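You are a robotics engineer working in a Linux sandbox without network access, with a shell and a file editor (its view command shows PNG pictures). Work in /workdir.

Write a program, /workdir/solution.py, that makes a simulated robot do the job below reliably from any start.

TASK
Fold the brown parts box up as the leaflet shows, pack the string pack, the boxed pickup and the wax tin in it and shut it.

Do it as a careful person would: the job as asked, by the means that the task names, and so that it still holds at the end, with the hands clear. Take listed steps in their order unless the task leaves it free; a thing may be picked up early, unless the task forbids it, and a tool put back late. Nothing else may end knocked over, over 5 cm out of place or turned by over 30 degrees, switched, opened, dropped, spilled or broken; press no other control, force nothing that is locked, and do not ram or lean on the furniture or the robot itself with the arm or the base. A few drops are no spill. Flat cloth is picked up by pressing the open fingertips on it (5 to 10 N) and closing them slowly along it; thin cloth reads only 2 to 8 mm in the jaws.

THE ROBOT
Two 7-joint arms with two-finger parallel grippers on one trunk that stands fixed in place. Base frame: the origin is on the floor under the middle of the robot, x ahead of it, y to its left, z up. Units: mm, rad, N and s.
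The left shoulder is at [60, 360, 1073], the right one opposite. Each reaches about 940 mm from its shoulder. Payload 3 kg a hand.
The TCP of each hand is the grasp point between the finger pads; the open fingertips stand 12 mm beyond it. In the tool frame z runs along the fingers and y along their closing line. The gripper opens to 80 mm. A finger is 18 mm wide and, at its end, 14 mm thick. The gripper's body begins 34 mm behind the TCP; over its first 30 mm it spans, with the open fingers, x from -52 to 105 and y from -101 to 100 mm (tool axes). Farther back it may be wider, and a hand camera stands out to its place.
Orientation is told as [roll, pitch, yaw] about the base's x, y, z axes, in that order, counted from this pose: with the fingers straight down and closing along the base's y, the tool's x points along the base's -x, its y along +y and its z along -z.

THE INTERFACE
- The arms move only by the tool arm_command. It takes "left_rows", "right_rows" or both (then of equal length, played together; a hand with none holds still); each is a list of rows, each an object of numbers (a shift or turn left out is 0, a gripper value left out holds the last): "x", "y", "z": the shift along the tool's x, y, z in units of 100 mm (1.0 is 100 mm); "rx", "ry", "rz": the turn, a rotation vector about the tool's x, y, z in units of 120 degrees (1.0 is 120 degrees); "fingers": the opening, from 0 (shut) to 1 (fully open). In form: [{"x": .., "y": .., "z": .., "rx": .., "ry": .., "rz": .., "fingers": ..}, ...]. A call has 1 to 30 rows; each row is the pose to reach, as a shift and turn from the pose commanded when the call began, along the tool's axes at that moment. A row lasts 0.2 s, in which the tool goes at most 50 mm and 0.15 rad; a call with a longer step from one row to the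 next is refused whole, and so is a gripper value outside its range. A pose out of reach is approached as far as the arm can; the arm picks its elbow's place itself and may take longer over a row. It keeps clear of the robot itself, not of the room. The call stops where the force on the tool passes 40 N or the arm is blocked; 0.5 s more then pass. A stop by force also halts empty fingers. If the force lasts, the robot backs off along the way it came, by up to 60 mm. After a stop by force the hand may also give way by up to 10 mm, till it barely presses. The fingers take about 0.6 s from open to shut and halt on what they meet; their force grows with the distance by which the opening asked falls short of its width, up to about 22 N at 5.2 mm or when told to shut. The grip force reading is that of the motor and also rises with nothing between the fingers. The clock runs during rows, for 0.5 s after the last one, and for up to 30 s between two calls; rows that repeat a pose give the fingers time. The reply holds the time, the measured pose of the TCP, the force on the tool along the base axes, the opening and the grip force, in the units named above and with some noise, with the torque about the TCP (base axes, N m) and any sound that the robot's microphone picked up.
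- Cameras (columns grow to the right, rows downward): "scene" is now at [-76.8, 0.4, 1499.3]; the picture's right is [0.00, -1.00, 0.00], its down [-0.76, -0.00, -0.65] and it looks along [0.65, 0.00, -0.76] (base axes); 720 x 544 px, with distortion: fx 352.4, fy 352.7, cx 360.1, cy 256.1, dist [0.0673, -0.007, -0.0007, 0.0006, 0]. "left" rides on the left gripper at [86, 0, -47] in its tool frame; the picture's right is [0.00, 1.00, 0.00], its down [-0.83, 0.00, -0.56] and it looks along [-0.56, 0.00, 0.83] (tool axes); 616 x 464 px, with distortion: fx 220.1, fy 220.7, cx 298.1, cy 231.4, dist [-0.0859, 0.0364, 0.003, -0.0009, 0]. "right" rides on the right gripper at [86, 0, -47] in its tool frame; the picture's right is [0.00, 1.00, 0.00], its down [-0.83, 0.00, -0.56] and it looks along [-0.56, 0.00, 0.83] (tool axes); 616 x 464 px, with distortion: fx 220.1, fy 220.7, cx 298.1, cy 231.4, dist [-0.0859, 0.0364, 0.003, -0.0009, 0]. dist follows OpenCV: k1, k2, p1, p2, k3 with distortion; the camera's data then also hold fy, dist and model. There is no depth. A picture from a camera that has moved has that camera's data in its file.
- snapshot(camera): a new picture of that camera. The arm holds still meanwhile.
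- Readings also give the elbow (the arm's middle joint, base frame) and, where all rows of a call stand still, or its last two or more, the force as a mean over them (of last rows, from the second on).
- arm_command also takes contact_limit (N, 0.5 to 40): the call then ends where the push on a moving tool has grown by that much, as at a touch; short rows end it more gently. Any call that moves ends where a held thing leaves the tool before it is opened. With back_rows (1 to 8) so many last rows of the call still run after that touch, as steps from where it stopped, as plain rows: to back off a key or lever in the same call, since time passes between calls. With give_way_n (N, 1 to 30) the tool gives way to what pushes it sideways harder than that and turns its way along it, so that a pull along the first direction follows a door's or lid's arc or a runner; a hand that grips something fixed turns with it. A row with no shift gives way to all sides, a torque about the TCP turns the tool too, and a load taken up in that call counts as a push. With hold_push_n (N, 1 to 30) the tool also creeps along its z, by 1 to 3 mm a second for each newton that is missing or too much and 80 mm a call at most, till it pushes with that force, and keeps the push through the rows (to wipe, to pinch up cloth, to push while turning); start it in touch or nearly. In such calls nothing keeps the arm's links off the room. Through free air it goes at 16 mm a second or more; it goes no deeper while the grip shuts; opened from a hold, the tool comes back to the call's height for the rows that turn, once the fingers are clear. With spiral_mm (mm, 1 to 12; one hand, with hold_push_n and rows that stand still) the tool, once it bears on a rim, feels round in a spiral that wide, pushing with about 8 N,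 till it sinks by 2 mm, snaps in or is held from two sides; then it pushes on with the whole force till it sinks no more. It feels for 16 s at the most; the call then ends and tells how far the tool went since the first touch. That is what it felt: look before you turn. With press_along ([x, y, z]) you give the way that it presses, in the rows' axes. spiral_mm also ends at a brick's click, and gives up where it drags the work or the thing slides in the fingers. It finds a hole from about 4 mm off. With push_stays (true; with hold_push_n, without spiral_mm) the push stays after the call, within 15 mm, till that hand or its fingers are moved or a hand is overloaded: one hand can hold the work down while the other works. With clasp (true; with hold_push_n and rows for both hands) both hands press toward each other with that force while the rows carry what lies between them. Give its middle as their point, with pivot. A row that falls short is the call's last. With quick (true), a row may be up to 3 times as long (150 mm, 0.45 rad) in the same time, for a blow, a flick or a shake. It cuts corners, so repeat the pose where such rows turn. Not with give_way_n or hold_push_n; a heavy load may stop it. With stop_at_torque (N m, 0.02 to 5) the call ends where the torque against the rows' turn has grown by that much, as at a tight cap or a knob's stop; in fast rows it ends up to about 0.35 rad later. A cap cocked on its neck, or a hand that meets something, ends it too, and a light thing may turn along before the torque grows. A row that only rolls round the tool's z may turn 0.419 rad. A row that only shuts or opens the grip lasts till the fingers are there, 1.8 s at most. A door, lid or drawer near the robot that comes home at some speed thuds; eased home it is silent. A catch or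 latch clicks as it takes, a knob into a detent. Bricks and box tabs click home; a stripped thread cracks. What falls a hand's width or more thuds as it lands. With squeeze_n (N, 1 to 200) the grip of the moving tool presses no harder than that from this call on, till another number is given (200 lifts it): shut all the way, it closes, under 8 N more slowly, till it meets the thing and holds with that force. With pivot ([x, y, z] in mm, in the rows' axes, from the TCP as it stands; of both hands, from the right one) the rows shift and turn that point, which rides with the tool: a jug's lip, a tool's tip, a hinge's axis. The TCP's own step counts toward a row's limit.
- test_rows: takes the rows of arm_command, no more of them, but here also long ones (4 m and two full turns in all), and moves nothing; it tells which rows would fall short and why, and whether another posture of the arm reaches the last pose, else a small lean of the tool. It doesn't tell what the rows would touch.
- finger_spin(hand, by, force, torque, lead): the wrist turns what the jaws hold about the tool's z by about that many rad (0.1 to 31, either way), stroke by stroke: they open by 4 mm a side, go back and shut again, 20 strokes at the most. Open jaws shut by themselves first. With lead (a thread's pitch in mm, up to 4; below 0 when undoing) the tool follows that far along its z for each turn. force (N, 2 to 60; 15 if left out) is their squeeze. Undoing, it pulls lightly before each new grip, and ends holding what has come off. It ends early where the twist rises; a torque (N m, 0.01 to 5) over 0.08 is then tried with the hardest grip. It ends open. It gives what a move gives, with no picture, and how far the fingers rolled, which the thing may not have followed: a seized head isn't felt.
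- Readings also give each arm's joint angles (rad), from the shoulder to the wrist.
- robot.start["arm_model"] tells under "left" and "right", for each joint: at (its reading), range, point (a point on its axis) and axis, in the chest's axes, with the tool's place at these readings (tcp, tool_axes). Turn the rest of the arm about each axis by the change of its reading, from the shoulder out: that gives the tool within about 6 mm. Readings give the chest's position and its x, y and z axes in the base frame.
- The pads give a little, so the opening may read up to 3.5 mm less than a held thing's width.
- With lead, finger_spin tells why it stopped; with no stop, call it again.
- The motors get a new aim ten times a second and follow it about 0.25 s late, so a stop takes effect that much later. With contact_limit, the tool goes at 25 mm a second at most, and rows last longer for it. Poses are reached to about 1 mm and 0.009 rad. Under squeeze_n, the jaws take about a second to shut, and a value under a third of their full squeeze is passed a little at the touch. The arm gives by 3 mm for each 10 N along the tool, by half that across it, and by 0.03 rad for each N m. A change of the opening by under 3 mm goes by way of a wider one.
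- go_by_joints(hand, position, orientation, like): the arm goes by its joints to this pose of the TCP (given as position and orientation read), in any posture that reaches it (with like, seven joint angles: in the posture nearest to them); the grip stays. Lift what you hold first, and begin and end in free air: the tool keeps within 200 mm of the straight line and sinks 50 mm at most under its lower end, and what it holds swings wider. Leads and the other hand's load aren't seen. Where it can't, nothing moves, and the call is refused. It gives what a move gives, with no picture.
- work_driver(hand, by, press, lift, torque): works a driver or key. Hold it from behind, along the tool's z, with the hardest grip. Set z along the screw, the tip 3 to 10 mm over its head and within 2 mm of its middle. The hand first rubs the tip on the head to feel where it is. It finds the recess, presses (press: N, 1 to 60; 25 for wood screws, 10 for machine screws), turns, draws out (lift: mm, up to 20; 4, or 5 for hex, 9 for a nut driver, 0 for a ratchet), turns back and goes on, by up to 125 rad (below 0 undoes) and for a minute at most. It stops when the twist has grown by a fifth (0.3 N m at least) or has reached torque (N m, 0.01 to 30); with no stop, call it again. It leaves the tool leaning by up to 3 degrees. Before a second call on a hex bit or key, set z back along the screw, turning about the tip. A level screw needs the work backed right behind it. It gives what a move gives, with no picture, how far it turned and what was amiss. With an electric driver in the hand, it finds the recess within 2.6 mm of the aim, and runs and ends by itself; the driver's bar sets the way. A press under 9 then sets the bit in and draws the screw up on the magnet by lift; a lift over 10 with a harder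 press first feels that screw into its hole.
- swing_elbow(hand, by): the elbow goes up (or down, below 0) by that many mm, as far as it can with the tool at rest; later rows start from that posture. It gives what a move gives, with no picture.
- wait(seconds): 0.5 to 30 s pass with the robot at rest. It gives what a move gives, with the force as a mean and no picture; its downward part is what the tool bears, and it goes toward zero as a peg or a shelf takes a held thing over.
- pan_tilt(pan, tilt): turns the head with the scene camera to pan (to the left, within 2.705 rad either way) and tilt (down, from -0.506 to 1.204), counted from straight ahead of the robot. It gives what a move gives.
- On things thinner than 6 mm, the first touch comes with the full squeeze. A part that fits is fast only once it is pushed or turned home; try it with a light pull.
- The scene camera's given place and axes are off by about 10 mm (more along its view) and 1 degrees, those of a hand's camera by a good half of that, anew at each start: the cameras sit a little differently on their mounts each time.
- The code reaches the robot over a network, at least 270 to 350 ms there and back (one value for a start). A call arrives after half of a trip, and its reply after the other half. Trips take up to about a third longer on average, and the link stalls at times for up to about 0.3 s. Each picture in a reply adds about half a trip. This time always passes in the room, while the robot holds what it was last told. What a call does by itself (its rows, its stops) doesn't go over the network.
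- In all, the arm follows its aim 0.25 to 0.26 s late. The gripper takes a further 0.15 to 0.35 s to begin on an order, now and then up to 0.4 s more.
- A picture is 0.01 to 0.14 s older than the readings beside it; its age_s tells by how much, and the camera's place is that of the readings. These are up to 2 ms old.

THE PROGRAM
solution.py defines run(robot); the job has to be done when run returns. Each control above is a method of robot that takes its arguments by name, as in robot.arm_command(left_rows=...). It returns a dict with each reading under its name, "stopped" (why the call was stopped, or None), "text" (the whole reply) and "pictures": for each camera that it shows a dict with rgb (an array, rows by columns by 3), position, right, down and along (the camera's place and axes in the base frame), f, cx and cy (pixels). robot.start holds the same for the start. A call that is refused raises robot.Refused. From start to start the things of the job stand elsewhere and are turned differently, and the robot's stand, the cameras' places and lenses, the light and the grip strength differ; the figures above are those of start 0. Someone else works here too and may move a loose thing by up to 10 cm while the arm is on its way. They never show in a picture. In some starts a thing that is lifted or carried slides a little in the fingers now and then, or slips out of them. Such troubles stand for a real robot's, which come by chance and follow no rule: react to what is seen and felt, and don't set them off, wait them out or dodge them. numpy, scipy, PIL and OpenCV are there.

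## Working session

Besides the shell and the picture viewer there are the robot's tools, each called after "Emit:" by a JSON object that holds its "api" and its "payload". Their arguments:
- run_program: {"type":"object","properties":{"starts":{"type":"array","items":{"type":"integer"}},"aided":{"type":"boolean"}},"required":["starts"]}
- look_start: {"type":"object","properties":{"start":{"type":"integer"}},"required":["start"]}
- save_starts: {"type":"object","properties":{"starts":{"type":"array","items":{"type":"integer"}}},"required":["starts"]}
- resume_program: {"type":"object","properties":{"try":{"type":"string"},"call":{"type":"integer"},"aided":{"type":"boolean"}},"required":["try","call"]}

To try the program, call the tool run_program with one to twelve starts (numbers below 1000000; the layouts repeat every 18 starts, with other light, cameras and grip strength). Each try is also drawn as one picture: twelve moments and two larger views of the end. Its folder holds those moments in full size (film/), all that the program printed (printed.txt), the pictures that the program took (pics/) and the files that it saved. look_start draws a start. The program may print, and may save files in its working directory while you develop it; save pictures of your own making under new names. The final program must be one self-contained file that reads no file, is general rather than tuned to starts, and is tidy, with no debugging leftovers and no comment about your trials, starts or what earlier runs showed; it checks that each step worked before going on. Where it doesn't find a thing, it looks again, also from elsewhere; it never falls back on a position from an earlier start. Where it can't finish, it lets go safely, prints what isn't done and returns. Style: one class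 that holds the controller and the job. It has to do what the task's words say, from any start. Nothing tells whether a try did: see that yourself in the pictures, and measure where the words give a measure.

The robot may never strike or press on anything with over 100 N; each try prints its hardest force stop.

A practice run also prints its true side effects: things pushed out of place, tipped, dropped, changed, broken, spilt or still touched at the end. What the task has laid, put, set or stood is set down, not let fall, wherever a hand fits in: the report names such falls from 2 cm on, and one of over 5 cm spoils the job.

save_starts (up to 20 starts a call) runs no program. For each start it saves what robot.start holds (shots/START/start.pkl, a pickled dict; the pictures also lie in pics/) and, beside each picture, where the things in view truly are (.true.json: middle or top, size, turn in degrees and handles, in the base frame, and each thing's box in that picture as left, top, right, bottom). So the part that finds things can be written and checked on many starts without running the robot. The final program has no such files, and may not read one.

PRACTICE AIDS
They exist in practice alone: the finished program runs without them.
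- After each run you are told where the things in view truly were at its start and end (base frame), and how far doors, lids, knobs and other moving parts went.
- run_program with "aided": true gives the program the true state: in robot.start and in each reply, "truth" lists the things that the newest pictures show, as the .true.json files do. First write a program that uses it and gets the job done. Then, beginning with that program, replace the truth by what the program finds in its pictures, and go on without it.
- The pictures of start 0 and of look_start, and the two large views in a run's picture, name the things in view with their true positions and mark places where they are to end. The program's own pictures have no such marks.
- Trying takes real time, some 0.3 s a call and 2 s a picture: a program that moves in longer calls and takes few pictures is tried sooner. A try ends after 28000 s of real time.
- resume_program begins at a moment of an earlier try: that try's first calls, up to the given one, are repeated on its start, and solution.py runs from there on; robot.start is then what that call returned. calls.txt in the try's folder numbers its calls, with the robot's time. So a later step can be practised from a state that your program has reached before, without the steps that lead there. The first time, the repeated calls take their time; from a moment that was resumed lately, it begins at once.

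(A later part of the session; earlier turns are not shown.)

```bash
cd /workdir; cat src/p4_pack.py
```

```text
    # ---------------------------------------------------------------- packing

    def place_of(self, item):
        """An item's foot point and turn in the box frame."""
        return self.to_box(self.frame(item)[0]), self.state[item, 'yaw'] - self.state['box', 'yaw']

    def corners_of(self, item):
        return self.to_box(self.solids(item, self.state)[0])

    def top_of(self, item):
        return self.corners_of(item)[:, 2].max()

    def is_on_edge(self, item):
        return abs(self.state[item, 'roll']) > STEEP

    def is_tilted(self, item):
        return np.hypot(self.state[item, 'pitch'], self.state[item, 'roll']) > 8

    def is_over_box(self, item):
        return (np.abs(self.place_of(item)[0][:2]) < (80, 70)).all()

    def expect(self, item, point, yaw):
        origin, axes = self.frame()
        x, y, _ = origin + axes @ point
        self.state.update({(item, 'x'): x, (item, 'y'): y, (item, 'z'): point[2],
                           (item, 'yaw'): yaw + self.state['box', 'yaw'], (item, 'pitch'): 0, (item, 'roll'): 0})

    def spot(self, item, view, reach):
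        """Looks for an item within reach of where it is expected. Tells whether it is there."""
        before = dict(self.state)
        yaws = [self.state[item, 'yaw']] if is_round(item) or self.is_tilted(item) else range(0, 180, 5)
        score = self.search(item, view, self.frame(item)[0], reach, yaws)
        self.fit(item, [view], {}, spans=(9, 6, 4, 3) if view['camera'] in HANDS else (3, 2))
        self.log(f'spot {item} {view["camera"][0]} {score:.2f} {self.share:.2f} {self.item_error(item)}')  #DEV
        # A glimpse of orange or green from afar is enough, while dark patches are many.
        found = score >= (0.5 if view['camera'] in HANDS or item == 'boxed pickup' else 0.3)
        if not found:
            self.state = before
        return found

    def spot_close(self, hand, item, view, reach):
        """Finds an item in a hand's picture, or else from either side, as a lamp may glare on it."""
        if self.spot(item, view, reach):
            return
        above = vec(*self.aimed_tip(hand)[:2], 150)
        for side in (-1, 1):
            self.move(hand, above, above + (-30, 70 * side, 0), rest=1)
            view = self.picture(hand)
            self.move(hand, above)
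            if self.spot(item, view, reach):
                return
        raise RuntimeError(f'the {item} is not where it was thought to be')

    def find_items(self, view, items):
        """Searches the whole table in a picture. Returns the items that were found."""
        found = []
        for item in items:
            before = dict(self.state)
            self.expect(item, self.to_box(vec(650, 30, self.state['table'])), 0)
            if self.spot(item, view, 400):
                found.append(item)
            else:
                self.state = before
        return found

    def look_over_table(self, sought=None):
        self.overview = self.picture('scene')
        elsewhere = (self.packed | set(self.fallen)) - {sought}
        found = self.find_items(self.overview, [item for item in ITEMS if item not in elsewhere])
        self.overview['state'] = dict(self.state)
        self.table_points += [self.frame(item)[0] for item in found]
        return found

    def find_item(self, item):
        """Looks with the head first, then with each hand from high above. Tells whether the item was found."""
        if item in self.look_over_table(item):
            return True
        for hand, side in HANDS.items():
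            view = self.view_from(hand, vec(620, 130 * side), 330, lean=15)
            self.park(hand)
            if self.find_items(view, [item]):
                return True
        return False

    def clearest(self, item, views, middle, reach):
        return max(views, key=lambda view: self.search(item, view, middle, reach, range(0, 180, 10)))

    def examine(self, hand, item):
        """Works out from three pictures how a fallen item has come to lie. Tells whether it is there at all."""
        before, middle, results = dict(self.state), self.frame(item)[0], []
        ground = CARD * self.is_over_box(item)
        # From straight above, the lamps glare on the labels.
        views = [self.view_from(hand, middle[:2] + offset, 140, lean=22)
                 for offset in ((40, -95), (150, 0), (40, 95))[::-HANDS[hand]]]
        self.park(hand)
        clearest = self.clearest(item, views, middle, 60)
        for pitch, roll in STANCES:
            if is_round(item) and abs(pitch) > STEEP:
                continue
            self.state = {**before, (item, 'pitch'): pitch, (item, 'roll'): roll}
            self.state[item, 'z'] += ground - self.corners_of(item)[:, 2].min()
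            score = self.search(item, clearest, middle, 60, range(0, 180, 10))
            freedom = {(item, key): 12 for key in ('z', 'pitch', 'roll') if pitch or roll}
            share = self.fit(item, views, freedom, spans=(14, 10, 6, 4, 3))
            sunk = max(0, ground - 3 - self.corners_of(item)[:, 2].min())
            results.append((share - 0.1 * bool(freedom) - sunk / 25, score, self.state))
        share, score, self.state = max(results, key=lambda result: result[0])
        self.log(f'examine {item} {score:.2f} {[int(100 * r[0]) for r in results]} {self.item_error(item)}')  #DEV
        return share > 0.35 or score > 0.5

    def find_fallen(self, item):
        """Looks for a fallen item, first between where it last lay and the box."""
        self.expect(item, self.place_of(item)[0] * (0.5, 0.5, 0), 0)
        middle = self.frame(item)[0]
        hand = 'left' if middle[1] > 0 else 'right'
        views = [self.picture('scene'), self.view_from(hand, middle[:2] + (90, -120), 240, lean=22)]
        self.search(item, self.clearest(item, views, middle, 180), middle, 180, range(0, 180, 10))
        if not (self.examine(hand, item) or self.find_item(item) and self.examine(hand, item)):
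            raise RuntimeError(f'the {item} is not in sight')

    def review_fall(self):
        """Finds out how things lie after a fall, which may have upset what was packed. Returns the uppermost."""
        if max(self.fallen.values()) > 12:
            raise RuntimeError('a fallen item cannot be taken up again')
        self.look_over_table()
        for item in sorted(self.packed):
            yaw, _, home = BERTHS[item]
            self.expect(item, vec(*home, CARD), yaw)
            if not (self.examine('left', item) and self.is_packed(item)):
                self.packed.remove(item)
                self.fallen[item] = 0
        for item in self.fallen:
            self.find_fallen(item)
        item = max(self.fallen, key=self.top_of)
        self.fallen[item] += 1
        return item

    def points_on(self, *things):
        """Base-frame points spread over the upper faces of things."""
        solids = [solid for thing in things for solid in self.solids(thing, self.state)]
        ends = vec(*[pair for solid in solids for pair in combinations(solid[1::2 if len(solid) < 20 else 4], 2)])
        return np.linspace(ends[:, 0], ends[:, 1], 25).reshape(-1, 3)

    def surroundings(self, item):
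        return self.points_on('box', *(other for other in ITEMS if other != item))

    def choose_grip(self, item, hands):
        """Hand and waypoint to take an item across its width, and whether that grip is square to it.

        The hand is to stay off the table, the box, the other items and the leaflet that leans behind them.
        """
        foot, item_yaw = self.place_of(item)
        length, width, height = ITEMS[item]
        away, around = self.frame()[1][0], self.surroundings(item)
        around = around[np.argsort(np.linalg.norm(around - self.frame(item)[0], axis=1))[:2000]]
        skews, offsets = (range(-80, 81, 20), [0]) if is_round(item) else ((0, -18, 18, -34, 34), (0, -20, 20))
        leans, options = range(-48, 49, 8), []
        if self.is_tilted(item):
            pitch, skews, offsets, leans = self.state[item, 'pitch'], [0], [0], leans[4:-4]
            foot = foot - (turn(item_yaw * UP) @ turn(pitch * ALONG))[:, 0] * sin(pitch) * (length - 50) / 2
        for hand, half_turn, skew, lean, tilt in product(hands, (0, 180), skews, leans, (0, -7, 7)):
            yaw = wrap(item_yaw + half_turn + skew, -60 * HANDS[hand])
            skew = abs(skew) * (length != width)
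            lengthwise, crosswise, _ = turn(yaw * UP).T
            attitude = vec(yaw, *(lean * lengthwise + tilt * crosswise)[:2])
            body = BODY @ tool_axes(attitude).T
            widest = 80 if skew else width + 18
            level = max(6, 1.5 - corner(attitude, -UP, widest)[2], 7 - body[:, 2].min())
            on_leaflet = (body @ away - 0.6 * (body[:, 2] + level)).max() - 45
            cost = (abs(lean) + 0.7 * abs(tilt) + 3 * skew + max(0, 19 - body[:, 2].min()) + max(0, on_leaflet)
                    + abs(yaw + 30 * HANDS[hand]) / 30 - HANDS[hand] * self.frame(item)[0][1] / 30)
            cost += 150 * sum(abs(wrap(yaw - failed, 0, 180)) < 12 and np.linalg.norm(foot - at) < 12
                              for at, failed in self.failed_grips)
            grips = []
            for offset, rise, narrowing in product(offsets, (0, 3), (0, 9)):
                point, opening = foot + offset * lengthwise + (level + rise) * UP, widest - narrowing * (not skew)
                depth = max(0, intrusion(around, *self.pose(point, attitude), opening) + 2.5)
                square = abs(lean) <= 8 and not (skew or offset or self.is_tilted(item))
                extra = 60 * (not square) + abs(offset) + 2 * rise + narrowing + 40 * min(depth, 6) + 3 * depth
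                if level + rise < height - 1:
                    grips.append((cost + extra, hand, (point, attitude, opening), square))
                if not depth:
                    break
            options += sorted(grips, key=lambda option: option[0])[:1]
        for _, hand, waypoint, square in sorted(options, key=lambda option: option[0]):
            if self.can_reach(hand, *waypoint[:2]):
                return hand, waypoint, square
        raise RuntimeError(f'the {item} is out of reach')

    def close_in(self, item):
        """Goes down to an item, looking again on the way. Returns the grip that is then the best."""
        hand, (point, attitude, _), _ = self.choose_grip(item, HANDS)
        self.log(f'grip {item} {hand} {point} {attitude}')  #DEV
        self.park(hand, attitude[0], grip=80)
        self.move(hand, (point + 170 * UP, attitude))
        for gap in (80, 36, 36, 36, 36):
            self.move(hand, (vec(*point[:2], max(map(self.top_of, ITEMS)) + gap), attitude), rest=1)
            self.spot_close(hand, item, self.picture(hand), 150)
            grip = _, (point, attitude, _), _ = self.choose_grip(item, [hand])
            if np.abs(attitude - self.attitude(hand)).max() > 25:
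                self.hover(hand, point, attitude, 170, grip=80)
            elif gap == 36 and np.linalg.norm((point - self.aimed_tip(hand))[:2]) < 6:
                break
        return grip

    def way_out(self, item):
        """Direction and distance from an item to where there is more room; sideways if it stands on edge."""
        foot, yaw = self.place_of(item)
        angles = yaw + np.arange(-90, 270, 180 if self.is_on_edge(item) else 10)
        ways = np.c_[cos(angles), sin(angles)]
        if self.is_over_box(item):
            room = ways @ (BERTHS[item][1] - foot[:2])
            return angles[room.argmax()], np.clip(room.max(), 10, 38)
        around = self.to_box(self.surroundings(item))
        gaps = cKDTree(around[around[:, 2] > 8, :2]).query(foot[:2] + np.linspace(10 * ways, 50 * ways, 5))[0]
        return angles[np.argmax(gaps.min(0) + gaps[-1] / 3 - 5 * ways[:, 0])], 36

    def loosen(self, hand, item):
        """Draws an item by its top out of a tight corner, or off its edge."""
        corners, on_edge = self.corners_of(item), self.is_on_edge(item)
        top = corners[corners[:, 2] > self.top_of(item) - 12].mean(0)
        angle, distance = self.way_out(item)
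        way = turn(angle * UP)[:, 0]
        attitude = vec(wrap(angle + 90, -20 * HANDS[hand], 180), *(3 * way[:2]))
        self.reach(hand, vec(*top[:2], 105) + (-3 if on_edge else 3) * way, attitude, height=140)
        self.touch(hand, 8)
        # The jaws open on the way, so that one finger holds the wall back while the other draws.
        distance, opening = (55, 0) if on_edge else (distance / 2, distance + 3)
        self.move(hand, (self.aimed_tip(hand) + distance * way, attitude, opening), grip=0, step=1.5,
                  hold_push_n=3, press_along=-UP)
        self.log(f'loosened {top} {angle:.0f}', hand)  #DEV
        self.fallen.setdefault(item, 0)
        self.clear_hands()
        self.inspect_box()

    def take(self, hand, item, point, attitude, opening):
        """Grips an item. Tells whether the fingers got all the way down beside it."""
        self.move_exactly(hand, point + 40 * UP, attitude, grip=opening, contact_limit=5, step=5)
        held_up = self.move(hand, point, contact_limit=4, step=3) and self.tip(hand)[2] > point[2] + 3
        if held_up:
            self.failed_grips.append((self.place_of(item)[0], attitude[0]))
            if self.tip(hand)[2] > self.top_of(item) - 3:
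                raise RuntimeError(f'the fingers do not get down beside the {item}')
            self.shift(hand, 1.5 * UP)
        self.stay(hand, 7, grip=0)
        self.log(f'gripped {self.opening(hand):.1f} {attitude}', hand)  #DEV
        if self.opening(hand) < ITEMS[item][1] - 6:
            raise RuntimeError(f'the {item} is not between the fingers')
        return not held_up

    def check_held(self, hand, item):
        if self.opening(hand) < ITEMS[item][1] - 6:
            self.fallen[item] = 0
            raise RuntimeError(f'the {item} slipped out of the fingers')

    def carry(self, hand, item, depth, *waypoints):
        """Carries an item that hangs `depth` below the fingertips, no higher than things under the way ask for."""
        around = self.to_box(self.surroundings(item))
        path = [np.r_[self.aimed_tip(hand), self.attitude(hand)]]
        for point, attitude in waypoints:
            count = 2 + int(np.linalg.norm(point[:2] - path[-1][:2]) / 20)
            path += list(np.linspace(path[-1], np.r_[point, attitude], count)[1:])
        heights = []
        for pose in path:
            distance = np.linalg.norm(around[:, :2] - pose[:2], axis=1)
            underside = (BODY @ tool_axes(pose[3:]).T)[:, 2].min()
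            heights.append(12 + max(around[distance < 62, 2].max(initial=15) + depth,
                                    around[distance < 112, 2].max(initial=0) - underside))
        self.move(hand, *[(vec(*pose[:2], max(heights[max(i - 1, 0):i + 2])), pose[3:])
                          for i, pose in enumerate(path)], step=25)
        self.log(f'carried {np.round(heights).astype(int).tolist()}', hand)  #DEV
        self.check_held(hand, item)

    def lower(self, hand, point):
        """Lowers a held item till it rests. Tells by how much it is held up above the point."""
        if not self.move(hand, point + 7 * UP, contact_limit=4, step=4):
            self.touch(hand, -2)
        self.log('down', hand)  #DEV
        return self.tip(hand)[2] - point[2]

    def release(self, hand, item):
        self.stay(hand, 6, grip=max(ITEMS[item][1], self.opening(hand)) + 5)
        self.shift(hand, 22 * UP, step=8)
        self.fallen.pop(item, None)

    def set_aside(self, hand, item):
        """Puts a held item on a free part of the table, clear of the box, where an upright hand can take it."""
        point, attitude = self.aimed_tip(hand), self.attitude(hand)
        attitude[1:] -= 0.35 * self.state[item, 'pitch'] * turn(self.place_of(item)[1] * UP)[:2, 0]
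        origin, axes = self.frame()
        grid = self.grid(origin, 500)
        own = cv2.dilate(self.cover(item, self.overview, self.overview['state'], grid), np.ones((13, 13), np.uint8))
        crowding = cv2.GaussianBlur(self.obstacles([self.overview], grid) * (1 - own), (0, 0), 40 / CELL)
        spots, crowding = grid[::4, ::4].reshape(-1, 3), crowding[::4, ::4].ravel()
        # The table's edges are hard to see, so only what lies between places where things have lain counts as table.
        under_blank = origin + vec((0, -175, 0), (80, -175, 0), (60, 290, 0)) @ axes.T
        edges = ConvexHull(vec(*self.table_points, *under_blank)[:, :2]).equations
        outside = (spots[:, :2] @ edges[:, :2].T + edges[:, 2]).max(1)

        def distance(points):
            return cKDTree(np.array(points)[:, :2]).query(spots[:, :2])[0]

        limits = (distance([self.arms[side]['point'][0] for side in HANDS]) - 750, 50 * (outside - 15),
                  105 - distance(self.points_on('box')), 2 * (70 - distance(self.surroundings(item))))
        cost = distance([self.aim[hand][0]]) + 8 * np.maximum(limits, 0).sum(0) + 3000 * crowding
        spots = (self.to_box(spot) + point[2] * UP for spot in spots[np.argsort(cost)[:150]])
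        spot = next((spot for spot in spots if self.can_reach(hand, spot, attitude)
                     and intrusion(self.surroundings(item), *self.pose(spot, attitude), 60) < 0), point)
        self.log(f'aside {point} {spot}')  #DEV
        beside = vec(max(spot[0], min(point[0], 170)), *spot[1:])
        self.carry(hand, item, point[2], (beside, attitude), (spot, attitude))
        self.lower(hand, spot)
        self.release(hand, item)
        self.expect(item, vec(*spot[:2], 0), attitude[0])
        self.park(hand)

    def put_in(self, hand, item):
        """Carries an item round the open lid and sets it down in the box where the fingers have room."""
        yaw, landing = BERTHS[item][0], vec(*BERTHS[item][1], CARD)
        u, v, z = self.aimed_tip(hand)
        depth = z - self.place_of(item)[0][2]
        attitude = vec(wrap(yaw, -20 * HANDS[hand], 180), 0, 0)
        beside = vec(max(u - 40, 170), landing[1], 0) if v > 60 else vec(u, v, 0)
        self.carry(hand, item, depth, (beside, self.attitude(hand)), (landing, attitude))
        for attempt in range(3):
            self.stay(hand, 1)
            self.check_held(hand, item)
            view = self.look(hand)
            self.expect(item, self.tip(hand) - depth * UP, yaw)
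            self.fit(item, [view], {(item, 'z'): 1, (item, 'yaw'): 1}, spans=(30, 20, 12, 8, 5))
            lengthwise = turn(yaw * UP)[:, 0]
            slid = lengthwise * ((self.place_of(item)[0] - self.tip(hand)) @ lengthwise)
            self.log(f'in hand {self.share:.2f} slid {slid} {self.item_error(item)}', hand)  #DEV
            point = landing - slid + depth * UP
            self.move_exactly(hand, point + 58 * UP, attitude)
            if self.lower(hand, point) < (13 if attempt < 2 else 32):
                break
            self.carry(hand, item, depth)
        else:
            raise RuntimeError(f'the {item} does not go down into the box')
        self.check_held(hand, item)
        self.release(hand, item)
        self.expect(item, landing, yaw)

    def push_home(self, hand, item):
        """Pushes an item that lies in the box towards its wall, to leave room for the next."""
        yaw, landing, home = BERTHS[item]
        way = np.sign(vec(*home, 0) - vec(*landing, 0))
        foot = self.place_of(item)[0]
        distance = (vec(*home, 0) - foot) @ way
        if distance < 8:
            return
        behind = foot + 7 * UP - way * (((foot - self.corners_of(item)) @ way).max() + FINGER_THICK)
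        self.move(hand, foot + 62 * UP, grip=0, rest=4)
        self.move_exactly(hand, behind - 8 * way + 55 * UP)
        if self.move(hand, behind - 8 * way, contact_limit=4, step=4) and self.tip(hand)[2] > behind[2] + 3:
            raise RuntimeError(f'the fingers do not get behind the {item}')
        self.move(hand, behind + distance * way, contact_limit=5, step=3)
        self.shift(hand, -4 * way)
        self.expect(item, foot + distance * way, yaw)

    def look_into_box(self, hand, item):
        foot, yaw = self.place_of(item)
        self.hover(hand, (15, 0), (wrap(BERTHS[item][0], -20 * HANDS[hand], 180), 0, 0), 130, grip=80)
        self.stay(hand, 2)
        view = self.look(hand)
        self.expect(item, vec(*foot[:2], CARD), yaw)
        self.spot_close(hand, item, view, 80)

    def put_back(self, hand, item, position, axes):
        point, attitude = self.to_box(position + TIP * axes[:, 2]), attitude_of(self.frame()[1].T @ axes, hand)
        self.carry(hand, item, point[2], (point, attitude))
        self.lower(hand, point)
        self.release(hand, item)

    def is_packed(self, item):
        """Whether an item lies in the box, clear of where the lid's wings and flap come down."""
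        u, v, z = self.corners_of(item).T
        return np.abs(u).max() < 76 and v.min() > -57 and v.max() < 70 and z.max() < 45

    def fetch(self, item, into_box):
        """Takes an item into the box if that is wanted and can be done at once, else to where it lies better.

        Returns the hand if the item is now in the box.
        """
        hand, (point, attitude, opening), square = self.close_in(item)
        misses = sum(np.linalg.norm(self.place_of(item)[0] - at) < 12 for at, _ in self.failed_grips)
        depth = intrusion(self.surroundings(item), *self.pose(point, attitude), opening)
        tight = depth > (5 if self.fallen.get(item, 0) > 1 else 1) or opening == 80 or misses % 2
        if self.is_on_edge(item) or tight and self.can_reach(hand, point, (0, -3, 0)):
            self.loosen(hand, item)
            return None
        square = self.take(hand, item, point, attitude, opening) and square
        source = self.aim[hand]
        try:
            if into_box and square and self.opening(hand) < ITEMS[item][1] + 2:
                self.put_in(hand, item)
                return hand
            self.set_aside(hand, item)
        except RuntimeError:
            if self.reply[hand + '_gripper_force'] > 4 and self.opening(hand) > 30:
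                self.put_back(hand, item, *source)
            raise
        return None

    def make_room(self, hand_poses):
        """Sets aside any item that lay in the way of the hands when they were held up."""
        for item in ITEMS:
            if self.find_item(item) and max(intrusion(self.points_on(item), *pose) for pose in hand_poses) > -8:
                self.fetch(item, into_box=False)

    def next_item(self):
        return next(item for item in ITEMS if item not in self.packed)

    def find_next(self):
        item = self.next_item()
        if not self.find_item(item):
            raise RuntimeError(f'the {item} is not in sight')
        if self.is_over_box(item):
            self.look_into_box('right', item)
            self.clear_hands()
        return item

    def stow(self, hand, item):
        self.push_home(hand, item)
        self.look_into_box(hand, item)
        if not self.is_packed(item):
            raise RuntimeError(f'the {item} is not in its place in the box')
        self.fallen.pop(item, None)
        self.packed.add(item)

    def pack(self, wanted):
        """Packs an item, and once more any that a fall upsets on the way."""
        due = list(ITEMS)[:list(ITEMS).index(wanted) + 1]
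        for _ in range(11):
            if self.packed.issuperset(due):
                return
            self.clear_hands()
            item = self.review_fall() if self.fallen else self.find_next()
            its_turn = item == self.next_item() and len(self.fallen) < 2
            # What has fallen into the box is taken up and laid in properly, unless that fails time and again.
            if its_turn and self.is_packed(item) and (item not in self.fallen or self.fallen[item] > 8):
                hand = 'right'
            else:
                hand = self.fetch(item, into_box=its_turn)
            if hand:
                self.stow(hand, item)
        raise RuntimeError(f'the {wanted} cannot be gripped squarely')

    def pack_string_pack(self):
        self.pack('string pack')

    def pack_boxed_pickup(self):
        self.pack('boxed pickup')

    def pack_wax_tin(self):
        self.pack('wax tin')
```

```bash
cd /workdir; cat src/p2_vision.py
```

```text
    # ---------------------------------------------------------------- seeing

    def solids(self, thing, state):
        """Corners (base frame) of the convex solids that make up the box or an item."""
        origin, axes = self.frame(thing, state)
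        if thing in ITEMS:
            length, width, height = ITEMS[thing]
            ring = [(-1, -1), (1, -1), (1, 1), (-1, 1)]
            if is_round(thing):
                ring = [(cos(a), sin(a)) for a in range(0, 360, 20)]
            axes = axes @ turn(state[thing, 'roll'] * ACROSS) @ turn(state[thing, 'pitch'] * ALONG)
            corners = vec(*[(a * length, b * width, z) for a, b in ring for z in (-height, height)]) / 2
            return [corners @ axes.T + origin + UP * height / 2]
        angles = {**state, 'floor': -tray_tilt(state)}
        placed, solids = {'table': (origin, axes)}, []
        for name, (parent, way, crease, outline) in PANELS.items():
            origin, axes = placed[parent]
            hinge = way * crease + UP * CARD / 2
            fold = turn(vec(way[1], -way[0], 0) * angles[name])
            placed[name] = origin, axes = origin + axes @ (hinge - fold @ hinge), axes @ fold
            solids.append(vec(*[(u, v, z) for u, v in outline for z in (0, CARD)]) @ axes.T + origin)
        return solids

    def camera(self, view, state):
        """Place and axes of a picture's camera, corrected for how it sits on its mount."""
        error = vec(*[state[view['camera'], i] for i in range(6)])
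        axes = np.transpose([view['right'], view['down'], view['along']])
        return view['position'] + axes @ error[:3], axes @ turn(error[3:])

    def on_table(self, eye, points, state):
        """Where the lines of sight through points meet the table's plane."""
        rays = points - eye
        return eye + rays * (state['table'] - eye[2]) / np.minimum(rays[..., 2:], -1e-3)

    def pixels(self, view, points):
        eye, axes = self.camera(view, self.state)
        rays = (points - eye) @ axes
        x, y = (rays[..., i] / np.maximum(rays[..., 2], 1e-3) for i in (0, 1))
        k1, k2, p1, p2, k3 = view.get('dist', np.zeros(5))
        r2 = np.minimum(x * x + y * y, 4)
        radial = 1 + r2 * (k1 + r2 * (k2 + r2 * k3))
        column = view['cx'] + view['f'] * (x * radial + 2 * p1 * x * y + p2 * (r2 + 2 * x * x))
        row = view['cy'] + view.get('fy', view['f']) * (y * radial + p1 * (r2 + 2 * y * y) + 2 * p2 * x * y)
        return np.where(r2[..., None] < 4, np.stack([column, row], -1), -99).astype(np.float32)

    def sample(self, view, image, points):
        """Values of an image at a 2D array of base-frame points; NaN outside the picture."""
        return cv2.remap(image.astype(np.float32), self.pixels(view, points), None, cv2.INTER_LINEAR,
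                         borderValue=(np.nan,) * 4)

    def grid(self, middle, reach):
        steps = np.arange(-reach, reach + 1, CELL)
        x, y = np.meshgrid(middle[0] + steps, middle[1] + steps)
        return np.stack([x, y, np.full_like(x, self.state['table'])], -1)

    def picture(self, camera):
        view = dict(self.robot.snapshot(camera=camera)['pictures'][camera], camera=camera)
        view['hands'] = self.hand_poses()
        red, green, blue = np.moveaxis(np.log(view['rgb'].astype(np.float32) + 6), -1, 0)
        view['colour'] = np.stack([red - green, green - blue, (red + green + blue) / 3], -1)
        if camera not in self.bench_colour:
            middle = self.frame()[0] if camera in HANDS else vec(620, 100)
            seen = self.sample(view, view['colour'], self.grid(middle, 330)[::3, ::3]).reshape(-1, 3)
            seen = seen[np.isfinite(seen[:, 0])]
            hue = seen[:, 0] + seen[:, 1]
            colour = np.median(seen[hue < np.percentile(hue, 93) - 0.25], 0)
            self.bench_colour[camera] = np.median(seen[np.abs(seen - colour)[:, :2].max(1) < 0.06], 0) * [1, 1, 0]
        view['colour'] -= self.bench_colour[camera]
        return view

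    def likeness(self, view, thing):
        """How much each pixel has the colour of a thing, from 0 to 1."""
        if thing not in view:
            red, yellow, light = np.moveaxis(view['colour'], -1, 0)
            if thing == 'box':
                value = np.minimum((red + yellow - 0.21) / 0.2, (0.42 - red) / 0.1)
                value = np.minimum(value, (red + 0.02) / 0.1)
            elif thing == 'string pack':
                value = (red - np.interp(light, (4.5, 4.9), (0.42, 0.31))) / 0.12
            elif thing == 'wax tin':
                value = (np.minimum(yellow, 0) - red) / np.interp(light, (4.5, 5), (0.21, 0.11)) - 1
            elif view['camera'] in HANDS:
                # Close up, the pickup's glossy black may flare, but it keeps a purplish tinge.
                purple, darkness = cv2.GaussianBlur(red - yellow, (0, 0), 1.3), np.percentile(light, 60) - light
                value = (purple - np.interp(darkness, (-0.1, 0.5), (0.075, 0.04))) / 0.06
                value = np.minimum(value, (0.25 - np.abs(red + yellow)) / 0.15)
            else:
                around = cv2.morphologyEx(cv2.medianBlur(light.copy(), 5), cv2.MORPH_OPEN, np.ones((6, 6)))
                around = cv2.morphologyEx(around, cv2.MORPH_CLOSE, np.ones((61, 61)))
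                value = np.minimum((around - light - 0.6) / 0.4, (0.22 - np.abs(red + yellow)) / 0.2)
                value = np.minimum(value, (red + 0.2) / 0.1)
            view[thing] = np.clip(value + 0.5, 0, 1)
        return view[thing]

    def cover(self, thing, view, state, grid):
        """The cells of a table map that a thing hides from a camera."""
        eye = self.camera(view, state)[0]
        mask = np.zeros(grid.shape[:2], np.uint8)
        for solid in self.solids(thing, state):
            cells = (self.on_table(eye, solid, state) - grid[0, 0])[:, :2] / CELL
            cv2.fillConvexPoly(mask, cv2.convexHull((16 * cells.clip(-999, 999)).astype(np.int32)), 1, shift=4)
        return mask

    def evidence(self, thing, view, grid):
        """A table map from 1 for a thing's colour to -1 for any other, with an item's lettering filled in."""
        evidence = np.nan_to_num(2 * self.sample(view, self.likeness(view, thing), grid) - 1)
        if thing in ITEMS:
            hidden = self.hidden(view, grid.reshape(-1, 3)).reshape(evidence.shape)
            evidence[hidden] = -1
            evidence = cv2.morphologyEx(cv2.GaussianBlur(evidence, (3, 3), 0.7), cv2.MORPH_CLOSE,
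                                        cv2.getStructuringElement(cv2.MORPH_ELLIPSE, (17, 17)))
            evidence[hidden] = 0
        return evidence

    def search(self, thing, view, middle, reach, yaws):
        """Puts a thing where its colour fills its outline best, within reach of a base-frame point."""
        size = 400 if thing == 'box' else 90
        grid, patch = self.grid(middle, reach + size), self.grid(middle, size)
        evidence = self.evidence(thing, view, grid)
        best = (-np.inf,)
        for yaw in yaws:
            place = {(thing, 'x'): middle[0], (thing, 'y'): middle[1], (thing, 'yaw'): yaw}
            inside = self.cover(thing, view, {**self.state, **place}, patch)
            rim = cv2.dilate(inside, np.ones((11, 11), np.uint8)) - inside
            template = (inside / inside.sum() - rim / rim.sum()).astype(np.float32)
            _, score, _, cell = cv2.minMaxLoc(cv2.matchTemplate(evidence, template, cv2.TM_CCORR))
            best = max(best, (score / 2, *(middle[:2] + CELL * vec(*cell) - reach), yaw))
        self.state.update(zip([(thing, 'x'), (thing, 'y'), (thing, 'yaw')], best[1:]))
        return best[0]

    def scan(self, view, panels):
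        """Tries each named crease through its range, so that a fold that failed is noticed."""
        grid = self.grid(self.frame()[0], 400)
        evidence = self.evidence('box', view, grid)
        for panel in panels:
            expected = self.state[panel]
            angles = np.r_[expected, np.arange(0, 120, 6)]
            scores = [(evidence * self.cover('box', view, {**self.state, panel: a}, grid)).sum() for a in angles]
            self.state[panel] = angles[np.argmax(scores - 0.8 * np.abs(angles - expected))]

    def hidden(self, view, points):
        """Which base-frame points lie behind a hand in a picture."""
        eye = self.camera(view, self.state)[0]
        samples = eye + (points - eye)[:, None] * np.linspace(0.2, 1, 40)[:, None] ** 2
        blocked = np.zeros(len(points), bool)
        for position, axes, opening in view['hands']:
            x, y, z = np.moveaxis((samples - position) @ axes, -1, 0)
            x, outside, back = np.abs(x), np.abs(y) - opening / 2, TIP - z
            fingers = (x < 15) & (outside > -4) & (outside < 18 + 0.35 * back) & (back > -4) & (back < 50)
            body = (x < 38) & (np.abs(y) < 105) & (back > 42) & (back < 250)
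            blocked |= (fingers | body).any(1)
        return blocked

    def edges(self, thing, view, span):
        """Pairs points on a thing's expected outline with where its colour ends, up to span pixels away."""
        eye, axes = self.camera(view, self.state)
        solids = self.solids(thing, self.state)
        corners = np.concatenate(solids)
        flat = self.on_table(eye, corners, self.state)
        ends, parts, hulls, first = [], [], [], 0
        for solid in solids:
            shadow = flat[first:first + len(solid), :2].astype(np.float32)
            hull = first + cv2.convexHull(shadow, returnPoints=False)[:, 0]
            hulls.append(np.c_[hull, np.roll(hull, -1)])
            first += len(solid)
            for pair in hulls[-1]:
                count = int(min(np.linalg.norm(flat[pair[0]] - flat[pair[1]]) / 4, 60))
                ends += [pair] * count
                parts += list((np.arange(count) + 0.5) / max(count, 1))

        def outward(pairs):
            normal = np.cross(flat[pairs[:, 1]] - flat[pairs[:, 0]], UP)
            return normal / np.maximum(np.linalg.norm(normal, axis=1, keepdims=True), 1e-9)

        ends, parts = np.array(ends), np.array(parts)[:, None]
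        points, normals = flat[ends[:, 0]] * (1 - parts) + flat[ends[:, 1]] * parts, outward(ends)
        at, beside, onward = (self.pixels(view, points + d) for d in (0, normals, np.cross(UP, normals)))
        (ax, ay), (bx, by) = (beside - at).T, (onward - at).T
        scale = np.maximum(np.abs(ax * by - ay * bx) / np.maximum(np.hypot(bx, by), 1e-6), 0.05)
        keep = ~self.hidden(view, corners[ends[:, 0]] * (1 - parts) + corners[ends[:, 1]] * parts)
        for gap in (0.2, 1.5, 3):
            probes = points + normals * gap / scale[:, None]
            for hull in hulls:
                keep &= (((probes[:, None] - flat[hull[:, 0]]) * outward(hull)).sum(-1) > 0).any(1)
        offsets = np.arange(-span - 2.75, span + 3, 0.5)
        lines = points[:, None] + (normals / scale[:, None])[:, None] * offsets[:, None]
        profile = self.sample(view, self.likeness(view, thing), lines)
        keep &= np.isfinite(profile).all(1)
        sums = np.lib.stride_tricks.sliding_window_view(np.nan_to_num(profile), 6, axis=1).sum(-1)
        within, beyond = sums[:, :-6], sums[:, 6:]
        middles = offsets[6:-5] - 0.25
        pick = np.arange(len(points)), np.argmax(within - beyond - 0.05 * np.abs(middles), 1)
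        found = keep & ((within - beyond)[pick] > 3.5)
        offset = middles[pick[1]] + ((within + beyond)[pick] - 6) / 2
        rays = (points + normals * (offset / scale)[:, None] - eye) @ axes
        return dict(view=view, ends=ends[found], parts=parts[found], rays=rays[found],
                    normals=(normals * scale[:, None])[found], expected=keep.sum())

    def misfit(self, thing, matches, state):
        """Distances in pixels between matched outline points and the edges that were seen."""
        corners = np.concatenate(self.solids(thing, state))
        errors = []
        for match in matches:
            eye, axes = self.camera(match['view'], state)
            ends = self.on_table(eye, corners, state)[match['ends']]
            model = ends[:, 0] * (1 - match['parts']) + ends[:, 1] * match['parts']
            seen = self.on_table(eye, eye + match['rays'] @ axes.T, state)
            errors.append(((seen - model) * match['normals']).sum(1) - state['edge bias'])
        return np.concatenate(errors)

    def fit(self, thing, views, freedom, spans=(9, 6, 4, 3)):
        """Adjusts a thing's place, and the values in {key: spread}, till its outline lies on the edges seen.

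        Returns the share of the outline that was found in its place.
        """
        freedom = {(thing, 'x'): 15, (thing, 'y'): 15, (thing, 'yaw'): 6, 'edge bias': 0.3, **freedom}
        keys, spread = list(freedom), vec(*freedom.values())
        self.state['edge bias'] = 0.0
        prior, change = vec(*[self.state[key] for key in keys]), np.zeros(len(keys))
        for span in spans:
            matches = [self.edges(thing, view, span) for view in views]
            error = self.misfit(thing, matches, self.state)
            if len(error) < 10:
                return 0.0
            slopes = np.transpose([self.misfit(thing, matches, {**self.state, key: self.state[key] + size / 100})
                                   - error for key, size in freedom.items()]) * 100
            for tolerance in (span / 2, span / 3, span / 5):
                weight = 0.5 / (1 + (error / tolerance) ** 2) ** 2
                step = -np.linalg.solve((slopes.T * weight) @ slopes + np.eye(len(keys)),
                                        (slopes.T * weight) @ error + change)
                change, error = change + step, error + slopes @ step
            self.state.update(zip(keys, prior + spread * change))
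        return (np.abs(error) < 1.5).sum() / sum(match['expected'] for match in matches)

    def look(self, hand, expected=None):
        """Finds the box anew with a hand's camera and measures the creases in {panel: expected angle}."""
        view = self.picture(hand)
        before = {**self.state, **(expected or {})}
        results = []
        for moved in (False, True):
            self.state = dict(before)
            if moved:
                self.search('box', view, self.frame()[0], 150, before['box', 'yaw'] + np.arange(-48, 49, 3))
            self.scan(view, expected or ())
            freedom = {panel: 2 for panel in PANELS if self.state[panel] > 5}
            results.append((self.fit('box', [view], {**freedom, **dict.fromkeys(expected or (), 8)}), self.state))
            if results[-1][0] > 0.65:
                break
        share, self.state = max(results, key=lambda result: result[0])
        if share < 0.4:
            self.state = before
            raise RuntimeError('the box is not seen where it should be')
        return view

    def inspect_box(self):
        """Measures every crease from high above."""
        self.hover('left', (-60, 50), (0, 0, 0), 320, grip=80)
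        if self.state['back wall'] < 60:
            creases = [panel for panel in PANELS if not panel.endswith(('floor', 'tab'))]
            self.look('left', {key: self.state[key] for key in ('rocked', *creases)})
        self.park('left')

    def find_blank(self):
        for pan in (0, 0.4, -0.4):
            self.reply = self.robot.pan_tilt(pan=pan, tilt=0.86)
            self.reply = self.robot.wait(seconds=0.5)
            view = self.picture('scene')
            self.search('box', view, vec(560, 0), 450, np.arange(-180, 180, 4))
            if self.fit('box', [view], {}) > 0.4:
                return view
        raise RuntimeError('the flat blank is not in sight')

    def learn_bench_colour(self, views):
        """Corrects each camera's colour of the table by what it shows right around the box."""
        grid, around = self.grid(self.frame()[0], 400), {}
        for view in views:
            distance = CELL * cv2.distanceTransform(1 - self.cover('box', view, self.state, grid), cv2.DIST_L2, 3)
            seen = self.sample(view, view['colour'], grid)[(distance > 15) & (distance < 50)]
            around.setdefault(view['camera'], []).extend(seen)
        errors = {camera: np.nanmedian(seen, 0) * [1, 1, 0] for camera, seen in around.items()}
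        for camera, error in errors.items():
            self.bench_colour[camera] += error
        for view in views:
            view['colour'] -= errors[view['camera']]
            view.pop('box', None)

    def view_from(self, hand, spot, height, yaw=0, lean=0):
        """A picture from above a base-frame spot, or from as near to it as the arm gets."""
        tool = tool_axes((yaw, lean * cos(yaw), lean * sin(yaw)))
        shoulder = vec(*self.arms[hand]['point'][0][:2], self.state['table'] + height)
        spot = vec(*spot[:2], shoulder[2])
        for _ in range(15):
            if self.inverse(hand, spot, tool)[1]:
                break
            spot += 0.04 * (shoulder - spot) * np.sign(np.linalg.norm(spot - shoulder) - 500)
        self.hover(hand, self.to_box(spot), attitude_of(self.frame()[1].T @ tool, hand), height, grip=80)
        return self.picture(hand)

    def survey(self):
        """Finds the flat blank, and from it the table's height and how the cameras sit on their mounts."""
        for hand in HANDS:
            self.park(hand, 0, grip=80)
        self.find_blank()
        self.clear_hands()
        views = []
        for hand, side in HANDS.items():
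            for offset, height, yaw, lean in (((20, 60 * side), 280, 0, 22), ((0, 50 * side), 170, -85 * side, 0),
                                              ((0, 0), 110, -150 * side, 0), ((-30, 0), 80, 0, 0)):
                origin, axes = self.frame()
                views.append(self.view_from(hand, origin + axes @ (50 * ALONG) + vec(*offset, 0), height, yaw, lean))
                if lean:
                    self.search('box', views[-1], origin, 150, self.state['box', 'yaw'] + np.arange(-48, 49, 2))
            if hand == 'left':
                self.move(hand, (vec(0, 30, 25), (0, -6, 0)))
                self.state['table'] += (self.touch(hand, -20) + corner((0, -6, 0), -UP))[2] - CARD
                self.let_go(hand)
            self.park(hand, 0)
        mounts = {(hand, i): spread for hand in HANDS for i, spread in enumerate((5, 5, 12, 0.7, 0.7, 0.7))}
        self.fit('box', views, mounts, spans=(18, 14, 10, 6))
        self.learn_bench_colour(views)
        self.fit('box', views, mounts, spans=(10, 6, 4, 3))
        shares = [self.fit('box', [view], FIXED, spans=(3,)) for view in views]
        self.log(f'survey {np.round(shares, 2).tolist()} {self.state["table"]:.2f}')  #DEV
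        if min(shares) < 0.45:
            self.state.update(dict.fromkeys(mounts, 0.0))
            self.bench_colour.clear()
            raise RuntimeError('the pictures of the blank do not agree')
        head = {('scene', i): spread for i, spread in enumerate((10, 10, 25, 1, 1, 1))}
        views = [self.picture('scene')]
        self.learn_bench_colour(views)
        self.fit('box', views, {**FIXED, **head}, spans=(16, 12, 8, 5, 3))
        self.look_over_table()
```

```bash
cd /workdir; ls runs/082_start5011/pics/*.png | sed 's/.*\///' | tr '\n' ' '; echo; wc -l runs/082_start5011/calls.txt; sed -n 1,3p runs/082_start5011/calls.txt | cut -c1-300; cat dev/mk.py; cat dev/sum.sh; ls dev
```

```text
000_left.png 000_right.png 000_scene.png 011_scene.png 018_left.png 021_left.png 023_left.png 027_left.png 040_right.png 043_right.png 045_right.png 049_right.png 054_scene.png 055_scene.png 057_left.png 068_right.png 081_right.png 095_right.png 103_scene.png 107_right.png 108_right.png 111_right.png 121_right.png 134_right.png 143_left.png 154_left.png 167_left.png 178_left.png 205_right.png 215_right.png 259_left.png 271_left.png 280_right.png 290_right.png 297_right.png 309_left.png 363_right.png 373_left.png 386_left.png 395_left.png 400_right.png 410_right.png 420_right.png 433_right.png 439_left.png 449_left.png 458_left.png 472_right.png 478_left.png 489_left.png 498_left.png 511_left.png 525_left.png 530_scene.png 535_right.png 537_right.png 544_right.png 562_right.png 567_scene.png 570_left.png 577_left.png 579_left.png 591_scene.png 597_left.png 599_left.png 607_left.png 621_left.png 625_scene.png 630_left.png 632_left.png 640_left.png 657_left.png 663_scene.png 668_right.png 670_right.png 677_right.png 687_right.png 695_left.png 696_left.png 708_left.png 715_left.png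 716_left.png 726_left.png 733_left.png 734_left.png 745_left.png 752_left.png 753_left.png 764_left.png 771_left.png 772_left.png 783_left.png 790_left.png 791_left.png 
737 runs/082_start5011/calls.txt
1 1.4 s arm_command
2 3.1 s arm_command
3 4.9 s go_by_joints
#!/usr/bin/env python3
# mk.py "stmts" [run:checkpoint[:call] ...]   | mk.py final
import sys,glob,re,zlib
W='/workdir/'
src=''.join(open(f).read() for f in sorted(glob.glob(W+'src/p*.py')))
if sys.argv[1]=='final':
    src=''.join(l for l in src.splitlines(True) if '#DEV' not in l)
else:
    am=[l for l in open(W+'dev/base1.py') if l.startswith('AM0=')][0]
    saved=[]
    for a in sys.argv[2:]:
        r,*n=a.split(':'); d=glob.glob(f'{W}runs/{r}')[0]
        t=float(re.search(rf'^#{n[0]} == \S+ t=(\d+)',open(d+'/log.txt').read(),re.M).group(1))
        saved.append((t,int(n[-1]),zlib.compress(open(f'{d}/s{int(n[0]):03d}.pkl','rb').read())))
    src+=open(W+'dev/wrap.py').read()+am+f'SAVED={saved!r}\n'+open(W+'dev/exp.py').read()+'def dev(c):\n    '+sys.argv[1]+'\n'
open(W+'solution.py','w').write(src); compile(src,'s','exec'); print('built')
#!/bin/bash
for d in /workdir/runs/$1*; do echo "## $(basename $d) $(grep '==' $d/log.txt | tail -1 | cut -c1-170)"; grep -A1 -E 'TROUBLE|EXC' $d/log.txt | grep -v '^--' | cut -c1-${2:-230}; grep '   !#' $d/log.txt | grep -v click | cut -c1-130 | head -${3:-6}; done
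base0.py
base1.py
cal.py
cal2.py
cam.py
col.py
drop.sh
ends.py
ev2.py
ev3.py
evi.py
exp.py
fallback_057.py
fallback_062.py
fallback_076.py
fallback_080.py
final_082.py
items.py
mk.py
mk.sh
model.py
mont.py
off.py
py
src052
src056
src061
src062
src064
src067
src074
src076
src079
sub.py
sum.sh
t1.py
top.py
wrap.py
```

```bash
cd /workdir; cat dev/mont.py; cat dev/wrap.py | head -120; cat dev/exp.py | head -60
```

```text
import sys,numpy as np
from PIL import Image
fs=sys.argv[2:]; n=int(sys.argv[1]); ims=[np.array(Image.open(f).convert('RGB').resize((616,464))) for f in fs]
while len(ims)%n: ims.append(0*ims[0])
Image.fromarray(np.vstack([np.hstack(ims[i:i+n]) for i in range(0,len(ims),n)])).save('/tmp/m.png')


# ======================= dev only
import pickle, time, traceback
np.set_printoptions(precision=1,suppress=True,linewidth=200)
SH={'near side':'Ns','far side':'Fs','near front ear':'NFe','far front ear':'FFe','near back ear':'NBe','far back ear':'FBe','front wall':'F','wall top':'T','inner wall':'I','back wall':'B','lid':'Lid','near wing':'Nw','far wing':'Fw','flap':'Fl'}
def tname(p): return 'brown parts box '+p.replace('near','left').replace('far','right').replace('wing','lid wing').replace('flap','lid flap')
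def f0(v): return '['+' '.join(f'{x:.0f}' for x in v)+']'
def f1(v): return '['+' '.join(f'{x:.1f}' for x in v)+']'
LOG=open('log.txt','w')
def say(*a): print(*a,file=LOG,flush=True)
class Spy:
    def __init__(s,r,n0):
        s.r=r; s.Refused=r.Refused; s.start=dict(r.start); s.n=n0; s.T={}; s.now={}; s.take(s.start); s.pics=[]; s.worst=(9,); s.jj={}
        if 'left_position' not in s.start: s.start.update(s.wait(seconds=.5))
        s.start.setdefault('arm_model',AM0)
    def take(s,r):
        if r.get('truth') is not None:
            s.now={x['name']:x for x in r['truth']}; s.T.update(s.now)
    def __getattr__(s,k):
        def f(**a):
            assert time.time()-T0<LIMIT,'dev time limit'
            r=getattr(s.r,k)(**a); s.n+=1; s.take(r)
            for l in r['text'].split('\n'):
                if k!='snapshot' and not l.startswith(('t:','left_','right_','chest','head','left joints','right joints','stops so')) and 'changed by as much' not in l: say(f'   !#{s.n}',l[:200])
            if k!='snapshot':
                for h in HANDS:
                    j=np.array(r[h+'_joint angles']); lo,hi=np.transpose(AM0[h]['range']); m=np.minimum(j-lo,hi-j)
                    s.jj.setdefault(h,[]).append(j)
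                    s.worst=min(s.worst,(round(m.min(),2),h[0],int(m.argmin())+1))
            if k=='snapshot':
                p=dict(r['pictures'][a['camera']]); p['rgb']=cv2.imencode('.png',p['rgb'])[1]
                pickle.dump(dict(pic=p,camera=a['camera'],truth=s.now,state=dict(s.c.state),bench=dict(s.c.bench_colour),reply={k:v for k,v in s.c.reply.items() if k not in('pictures','truth')}),open(f'v{s.n:03d}.pkl','wb'))
            return r
        return f
class Dev(BoxPacker):
    def true(s,p):
        x=s.robot.now.get(tname(p))
        if x is None and p.endswith('side'):
            for e in ('front','back'):
                y=s.robot.now.get(tname(p.replace('side',e+' ear')))
                if y:
                    a=s.frame()[1].T@np.array(y['axis']); a*=np.sign(a[2]); return np.degrees(np.arctan2(a[2],a[0]*SIDES[p.split()[0]]))%180
        return None if x is None else x['now']
    def err(s):
        b=s.robot.now.get('brown parts box')
        if not b: return ''
        y=s.state['box','yaw']; ax=[wrap(np.degrees(np.arctan2(x['axis'][1],x['axis'][0]))-y,0,90) for n,x in s.robot.now.items() if 'axis' in x and n[16:] in('left side','right side','front wall','back wall','lid','wall top','inner wall','lid flap')]
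        return f"box{f1(s.to_box(np.array(b['centre']))[:2])}y{(np.mean(ax) if ax else b['yaw']-y):.1f}"+(f"t{b['tilt']}" if b['tilt'] else '')
    def item_error(s,item):
        x=s.robot.now.get(item)
        if not x: return 'unseen'
        p,y=s.place_of(item); t=s.to_box(np.array(x['centre']))-UP*ITEMS[item][2]/2
        return f"true{f0(t)} err{f1(t-p)}"+(f" y{wrap(x['yaw']-s.state[item,'yaw'],0,180):.0f}" if 'tin' not in item else '')+(f" tilt{x['tilt']}" if x['tilt'] else '')+(f" p{s.state[item,'pitch']:.0f} r{s.state[item,'roll']:.0f}" if s.state[item,'pitch'] else '')
    def log(s,tag,*hs,all=False):
        o=f"#{s.robot.n} {tag} "; seen=s.__dict__.setdefault('seen',{})
        for h in hs: o+=f"{h[0].upper()}{f0(s.tip(h))} F{f0(s.force(h))} g{s.opening(h):.0f} "
        o+=s.err()+' '
        for p,v in SH.items():
            a=s.true(p)
            if a is not None and (all or abs(a-seen.get(p,0))>1.5): o+=f'{v}={a:.0f} '; seen[p]=a
        say(o)
    def look(s,hand,expected=None,**k):
        try: return super().look(hand,expected,**k)
        finally: s.log(f'look {hand[0]} q={s.share:.2f} '+' '.join(f'{SH.get(p,p)}:{s.state[p]:.0f}/{s.true(p) or 0:.0f}' for p in expected or ()))
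    def fit(s,*a,**k): s.share=super().fit(*a,**k); return s.share
    def trouble(s,e):
        say('TROUBLE',repr(e)[:120],[f'{f.name}:{f.lineno}' for f in traceback.extract_tb(e.__traceback__)][1:]); s.log('at','left','right',all=True)
    def mark(s,tag):
        s.reply=s.robot.wait(seconds=.5); s.log(f'== {tag} t={s.reply["t"]:.0f} real={time.time()-T0:.0f} J={"".join(map(str,s.robot.worst))} '+' '.join(f'{h[0]}5:{max(np.array(j)[:,4],key=abs):.1f}/{np.array(j)[:,5].min():.2f}' for h,j in s.robot.jj.items()),all=True); s.robot.worst=(9,); s.robot.jj={}
        pickle.dump({k:v for k,v in s.__dict__.items() if k not in('robot','reply','arms','views','overview') and not k.startswith('_')},open(f's{s.robot.n:03d}.pkl','wb'))
T0=time.time(); LIMIT=4000
def run(robot):
    spy=Spy(robot,0); c=Dev(spy); spy.c=c
    if SAVED:
        t,n,blob=min(SAVED,key=lambda x:abs(x[0]-spy.start['t'])); spy.n+=n
        c.__dict__.update(pickle.loads(__import__('zlib').decompress(blob))); c.state.setdefault('rocked',0.); [c.state.setdefault(k,0.) for k in product(ITEMS,('pitch','roll'))]; c.fallen=dict(c.fallen); c.packed|={i for i in ITEMS if c.is_packed(i)}
    for h in HANDS: c.sync(h)
    try: dev(c)
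    except Exception as e: say('EXC',repr(e),[f'{f.name}:{f.lineno}' for f in traceback.extract_tb(e.__traceback__)][3:]); c.log('STOP','left','right',all=True); print('STOP',e)
def go(c,a=None,b=None):
    S=c.steps(); N=[s.__name__ for s in S]
    for s in S[N.index(a) if a else 0:N.index(b)+1 if b else None]:
        if not c.attempt(s): print('FAILED',s.__name__); c.clear_hands(); break
def truebox(c,du=0,dv=0):
    c.reply=c.robot.wait(seconds=.5); b=c.robot.now['brown parts box']
    ax=[wrap(np.degrees(np.arctan2(x['axis'][1],x['axis'][0])),b['yaw'],90) for n,x in c.robot.now.items() if 'axis' in x and n[16:] in('left side','right side','front wall','back wall','lid','wall top','inner wall','lid flap')]
    c.state.update({('box','x'):b['centre'][0]+du,('box','y'):b['centre'][1]+dv,('box','yaw'):np.mean(ax)})
    for h in HANDS: c.sync(h)
def fine(c,tag,h='right'):
    F,T,I=[c.true(p) or 0 for p in ('front wall','wall top','inner wall')]
    v=-71.7-48.8*cos(F)-6.9*cos(F+T)-49.6*cos(F+T+I); z=1.5+48.8*sin(F)+6.9*sin(F+T)+49.6*sin(F+T+I)
    say(f"#{c.robot.n} {tag} {f1(c.tip(h))} F{f0(c.force(h))} g{c.opening(h):.1f}/{c.reply[h+'_gripper_force']:.0f} F{F:.1f} T{T:.1f} I{I:.1f} tab {v:.1f} {z:.1f} k{c.clicks} att{f1(attitude_of(c.frame()[1].T@c.measured(h)[1],h))} {c.err()}")
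def expA(c):
    h='right'; truebox(c); fine(c,'start')
    c.shift('left',40*UP); fine(c,'left off')
    for n in (4,7,10,15,200):
        c.stay(h,6,grip=0,squeeze_n=n); fine(c,f'sq{n}')
        if c.clicks: return
    for n in (12,8,6,5,4,3,2,1):
        c.stay(h,6,grip=0,squeeze_n=n); fine(c,f'sq{n}')
        if c.clicks: return
def expB(c):
    h='right'; truebox(c); fine(c,'start')
    c.stay(h,6,grip=0,squeeze_n=7,hard=True); fine(c,'sq7')
    c.stay(h,6,grip=4,hard=True); fine(c,'grip4')
    c.stay(h,6,grip=0,hard=True); fine(c,'grip0')
    for n in (5,7,10,12):
        c.move(h,vec(*c.aimed_tip(h)[:2],13),grip=15,rest=4,hard=True); fine(c,'open')
        c.stay(h,10,grip=0,squeeze_n=n,hard=True); fine(c,f'pinch{n}')
    for n in (7,10):
        c.move(h,vec(*c.aimed_tip(h)[:2],13),grip=15,rest=4,hard=True); fine(c,'open')
        c.stay(h,10,grip=0,squeeze_n=n,hard=True); fine(c,f'pinch{n}')
        for p in (15,22,29):
            c.stay(h,10,hold_push_n=p,hard=True); fine(c,f'push{p}')
        c.stay(h,5,grip=14,hard=True); c.stay(h,10,hold_push_n=25,hard=True); fine(c,'opened')
        if c.clicks: return
def peek(c):
    truebox(c); c.log('peek','left','right',all=True)
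    for cam in ('left','right','scene'):
        c.robot.snapshot(camera=cam); c.log(cam,all=True)
        for n,x in c.robot.now.items():
            if n in ITEMS or 'flap' in n or 'wing' in n: say(n,f1(c.to_box(np.array(x['centre']))),x.get('tilt'),x.get('yaw'))
def where(c,item,tag=''):
    c.robot.snapshot(camera='scene'); x=c.robot.now.get(item)
    if not x:
        for h in HANDS:
            c.robot.snapshot(camera=h); x=x or c.robot.now.get(item)
    if not x: say('WHERE',tag,item,'unseen'); return None
    p=c.to_box(np.array(x['centre'])); say('WHERE',tag,item,f0(p),'tilt',x['tilt'],'yaw',round(x['yaw']-c.state['box','yaw']),c.err()); return p
def dropper(c,plan):
    """dev test of the recovery: opens the fingers when the carry into the box passes a given distance outside the wall"""
    orig=c.move; put=c.put_in
    def put_in(hand,item):
        def move(h,*w,**k):
            c.__dict__.pop('move')
            if plan.get(item) and max(w[0][0][0]-81.5,-w[0][0][1]-68,w[0][0][1]-68)>20:
                d=plan[item].pop(0); i=next((i for i,x in enumerate(w) if max(x[0][0]-81.5,-x[0][1]-68)<d),len(w)-1)
                a,b=[max(x[0][0]-81.5,-x[0][1]-68) for x in (w[max(i-1,0)],w[i])]; f=np.clip((a-d)/max(a-b,1e-6),0,1)
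                orig(h,*w[:i],(w[i-1][0]+(w[i][0]-w[i-1][0])*f,w[i][1]),**k); c.stay(h,6,grip=78); c.shift(h,40*UP); c.stay(h,5,grip=0); where(c,item,f'drop{d}')
```

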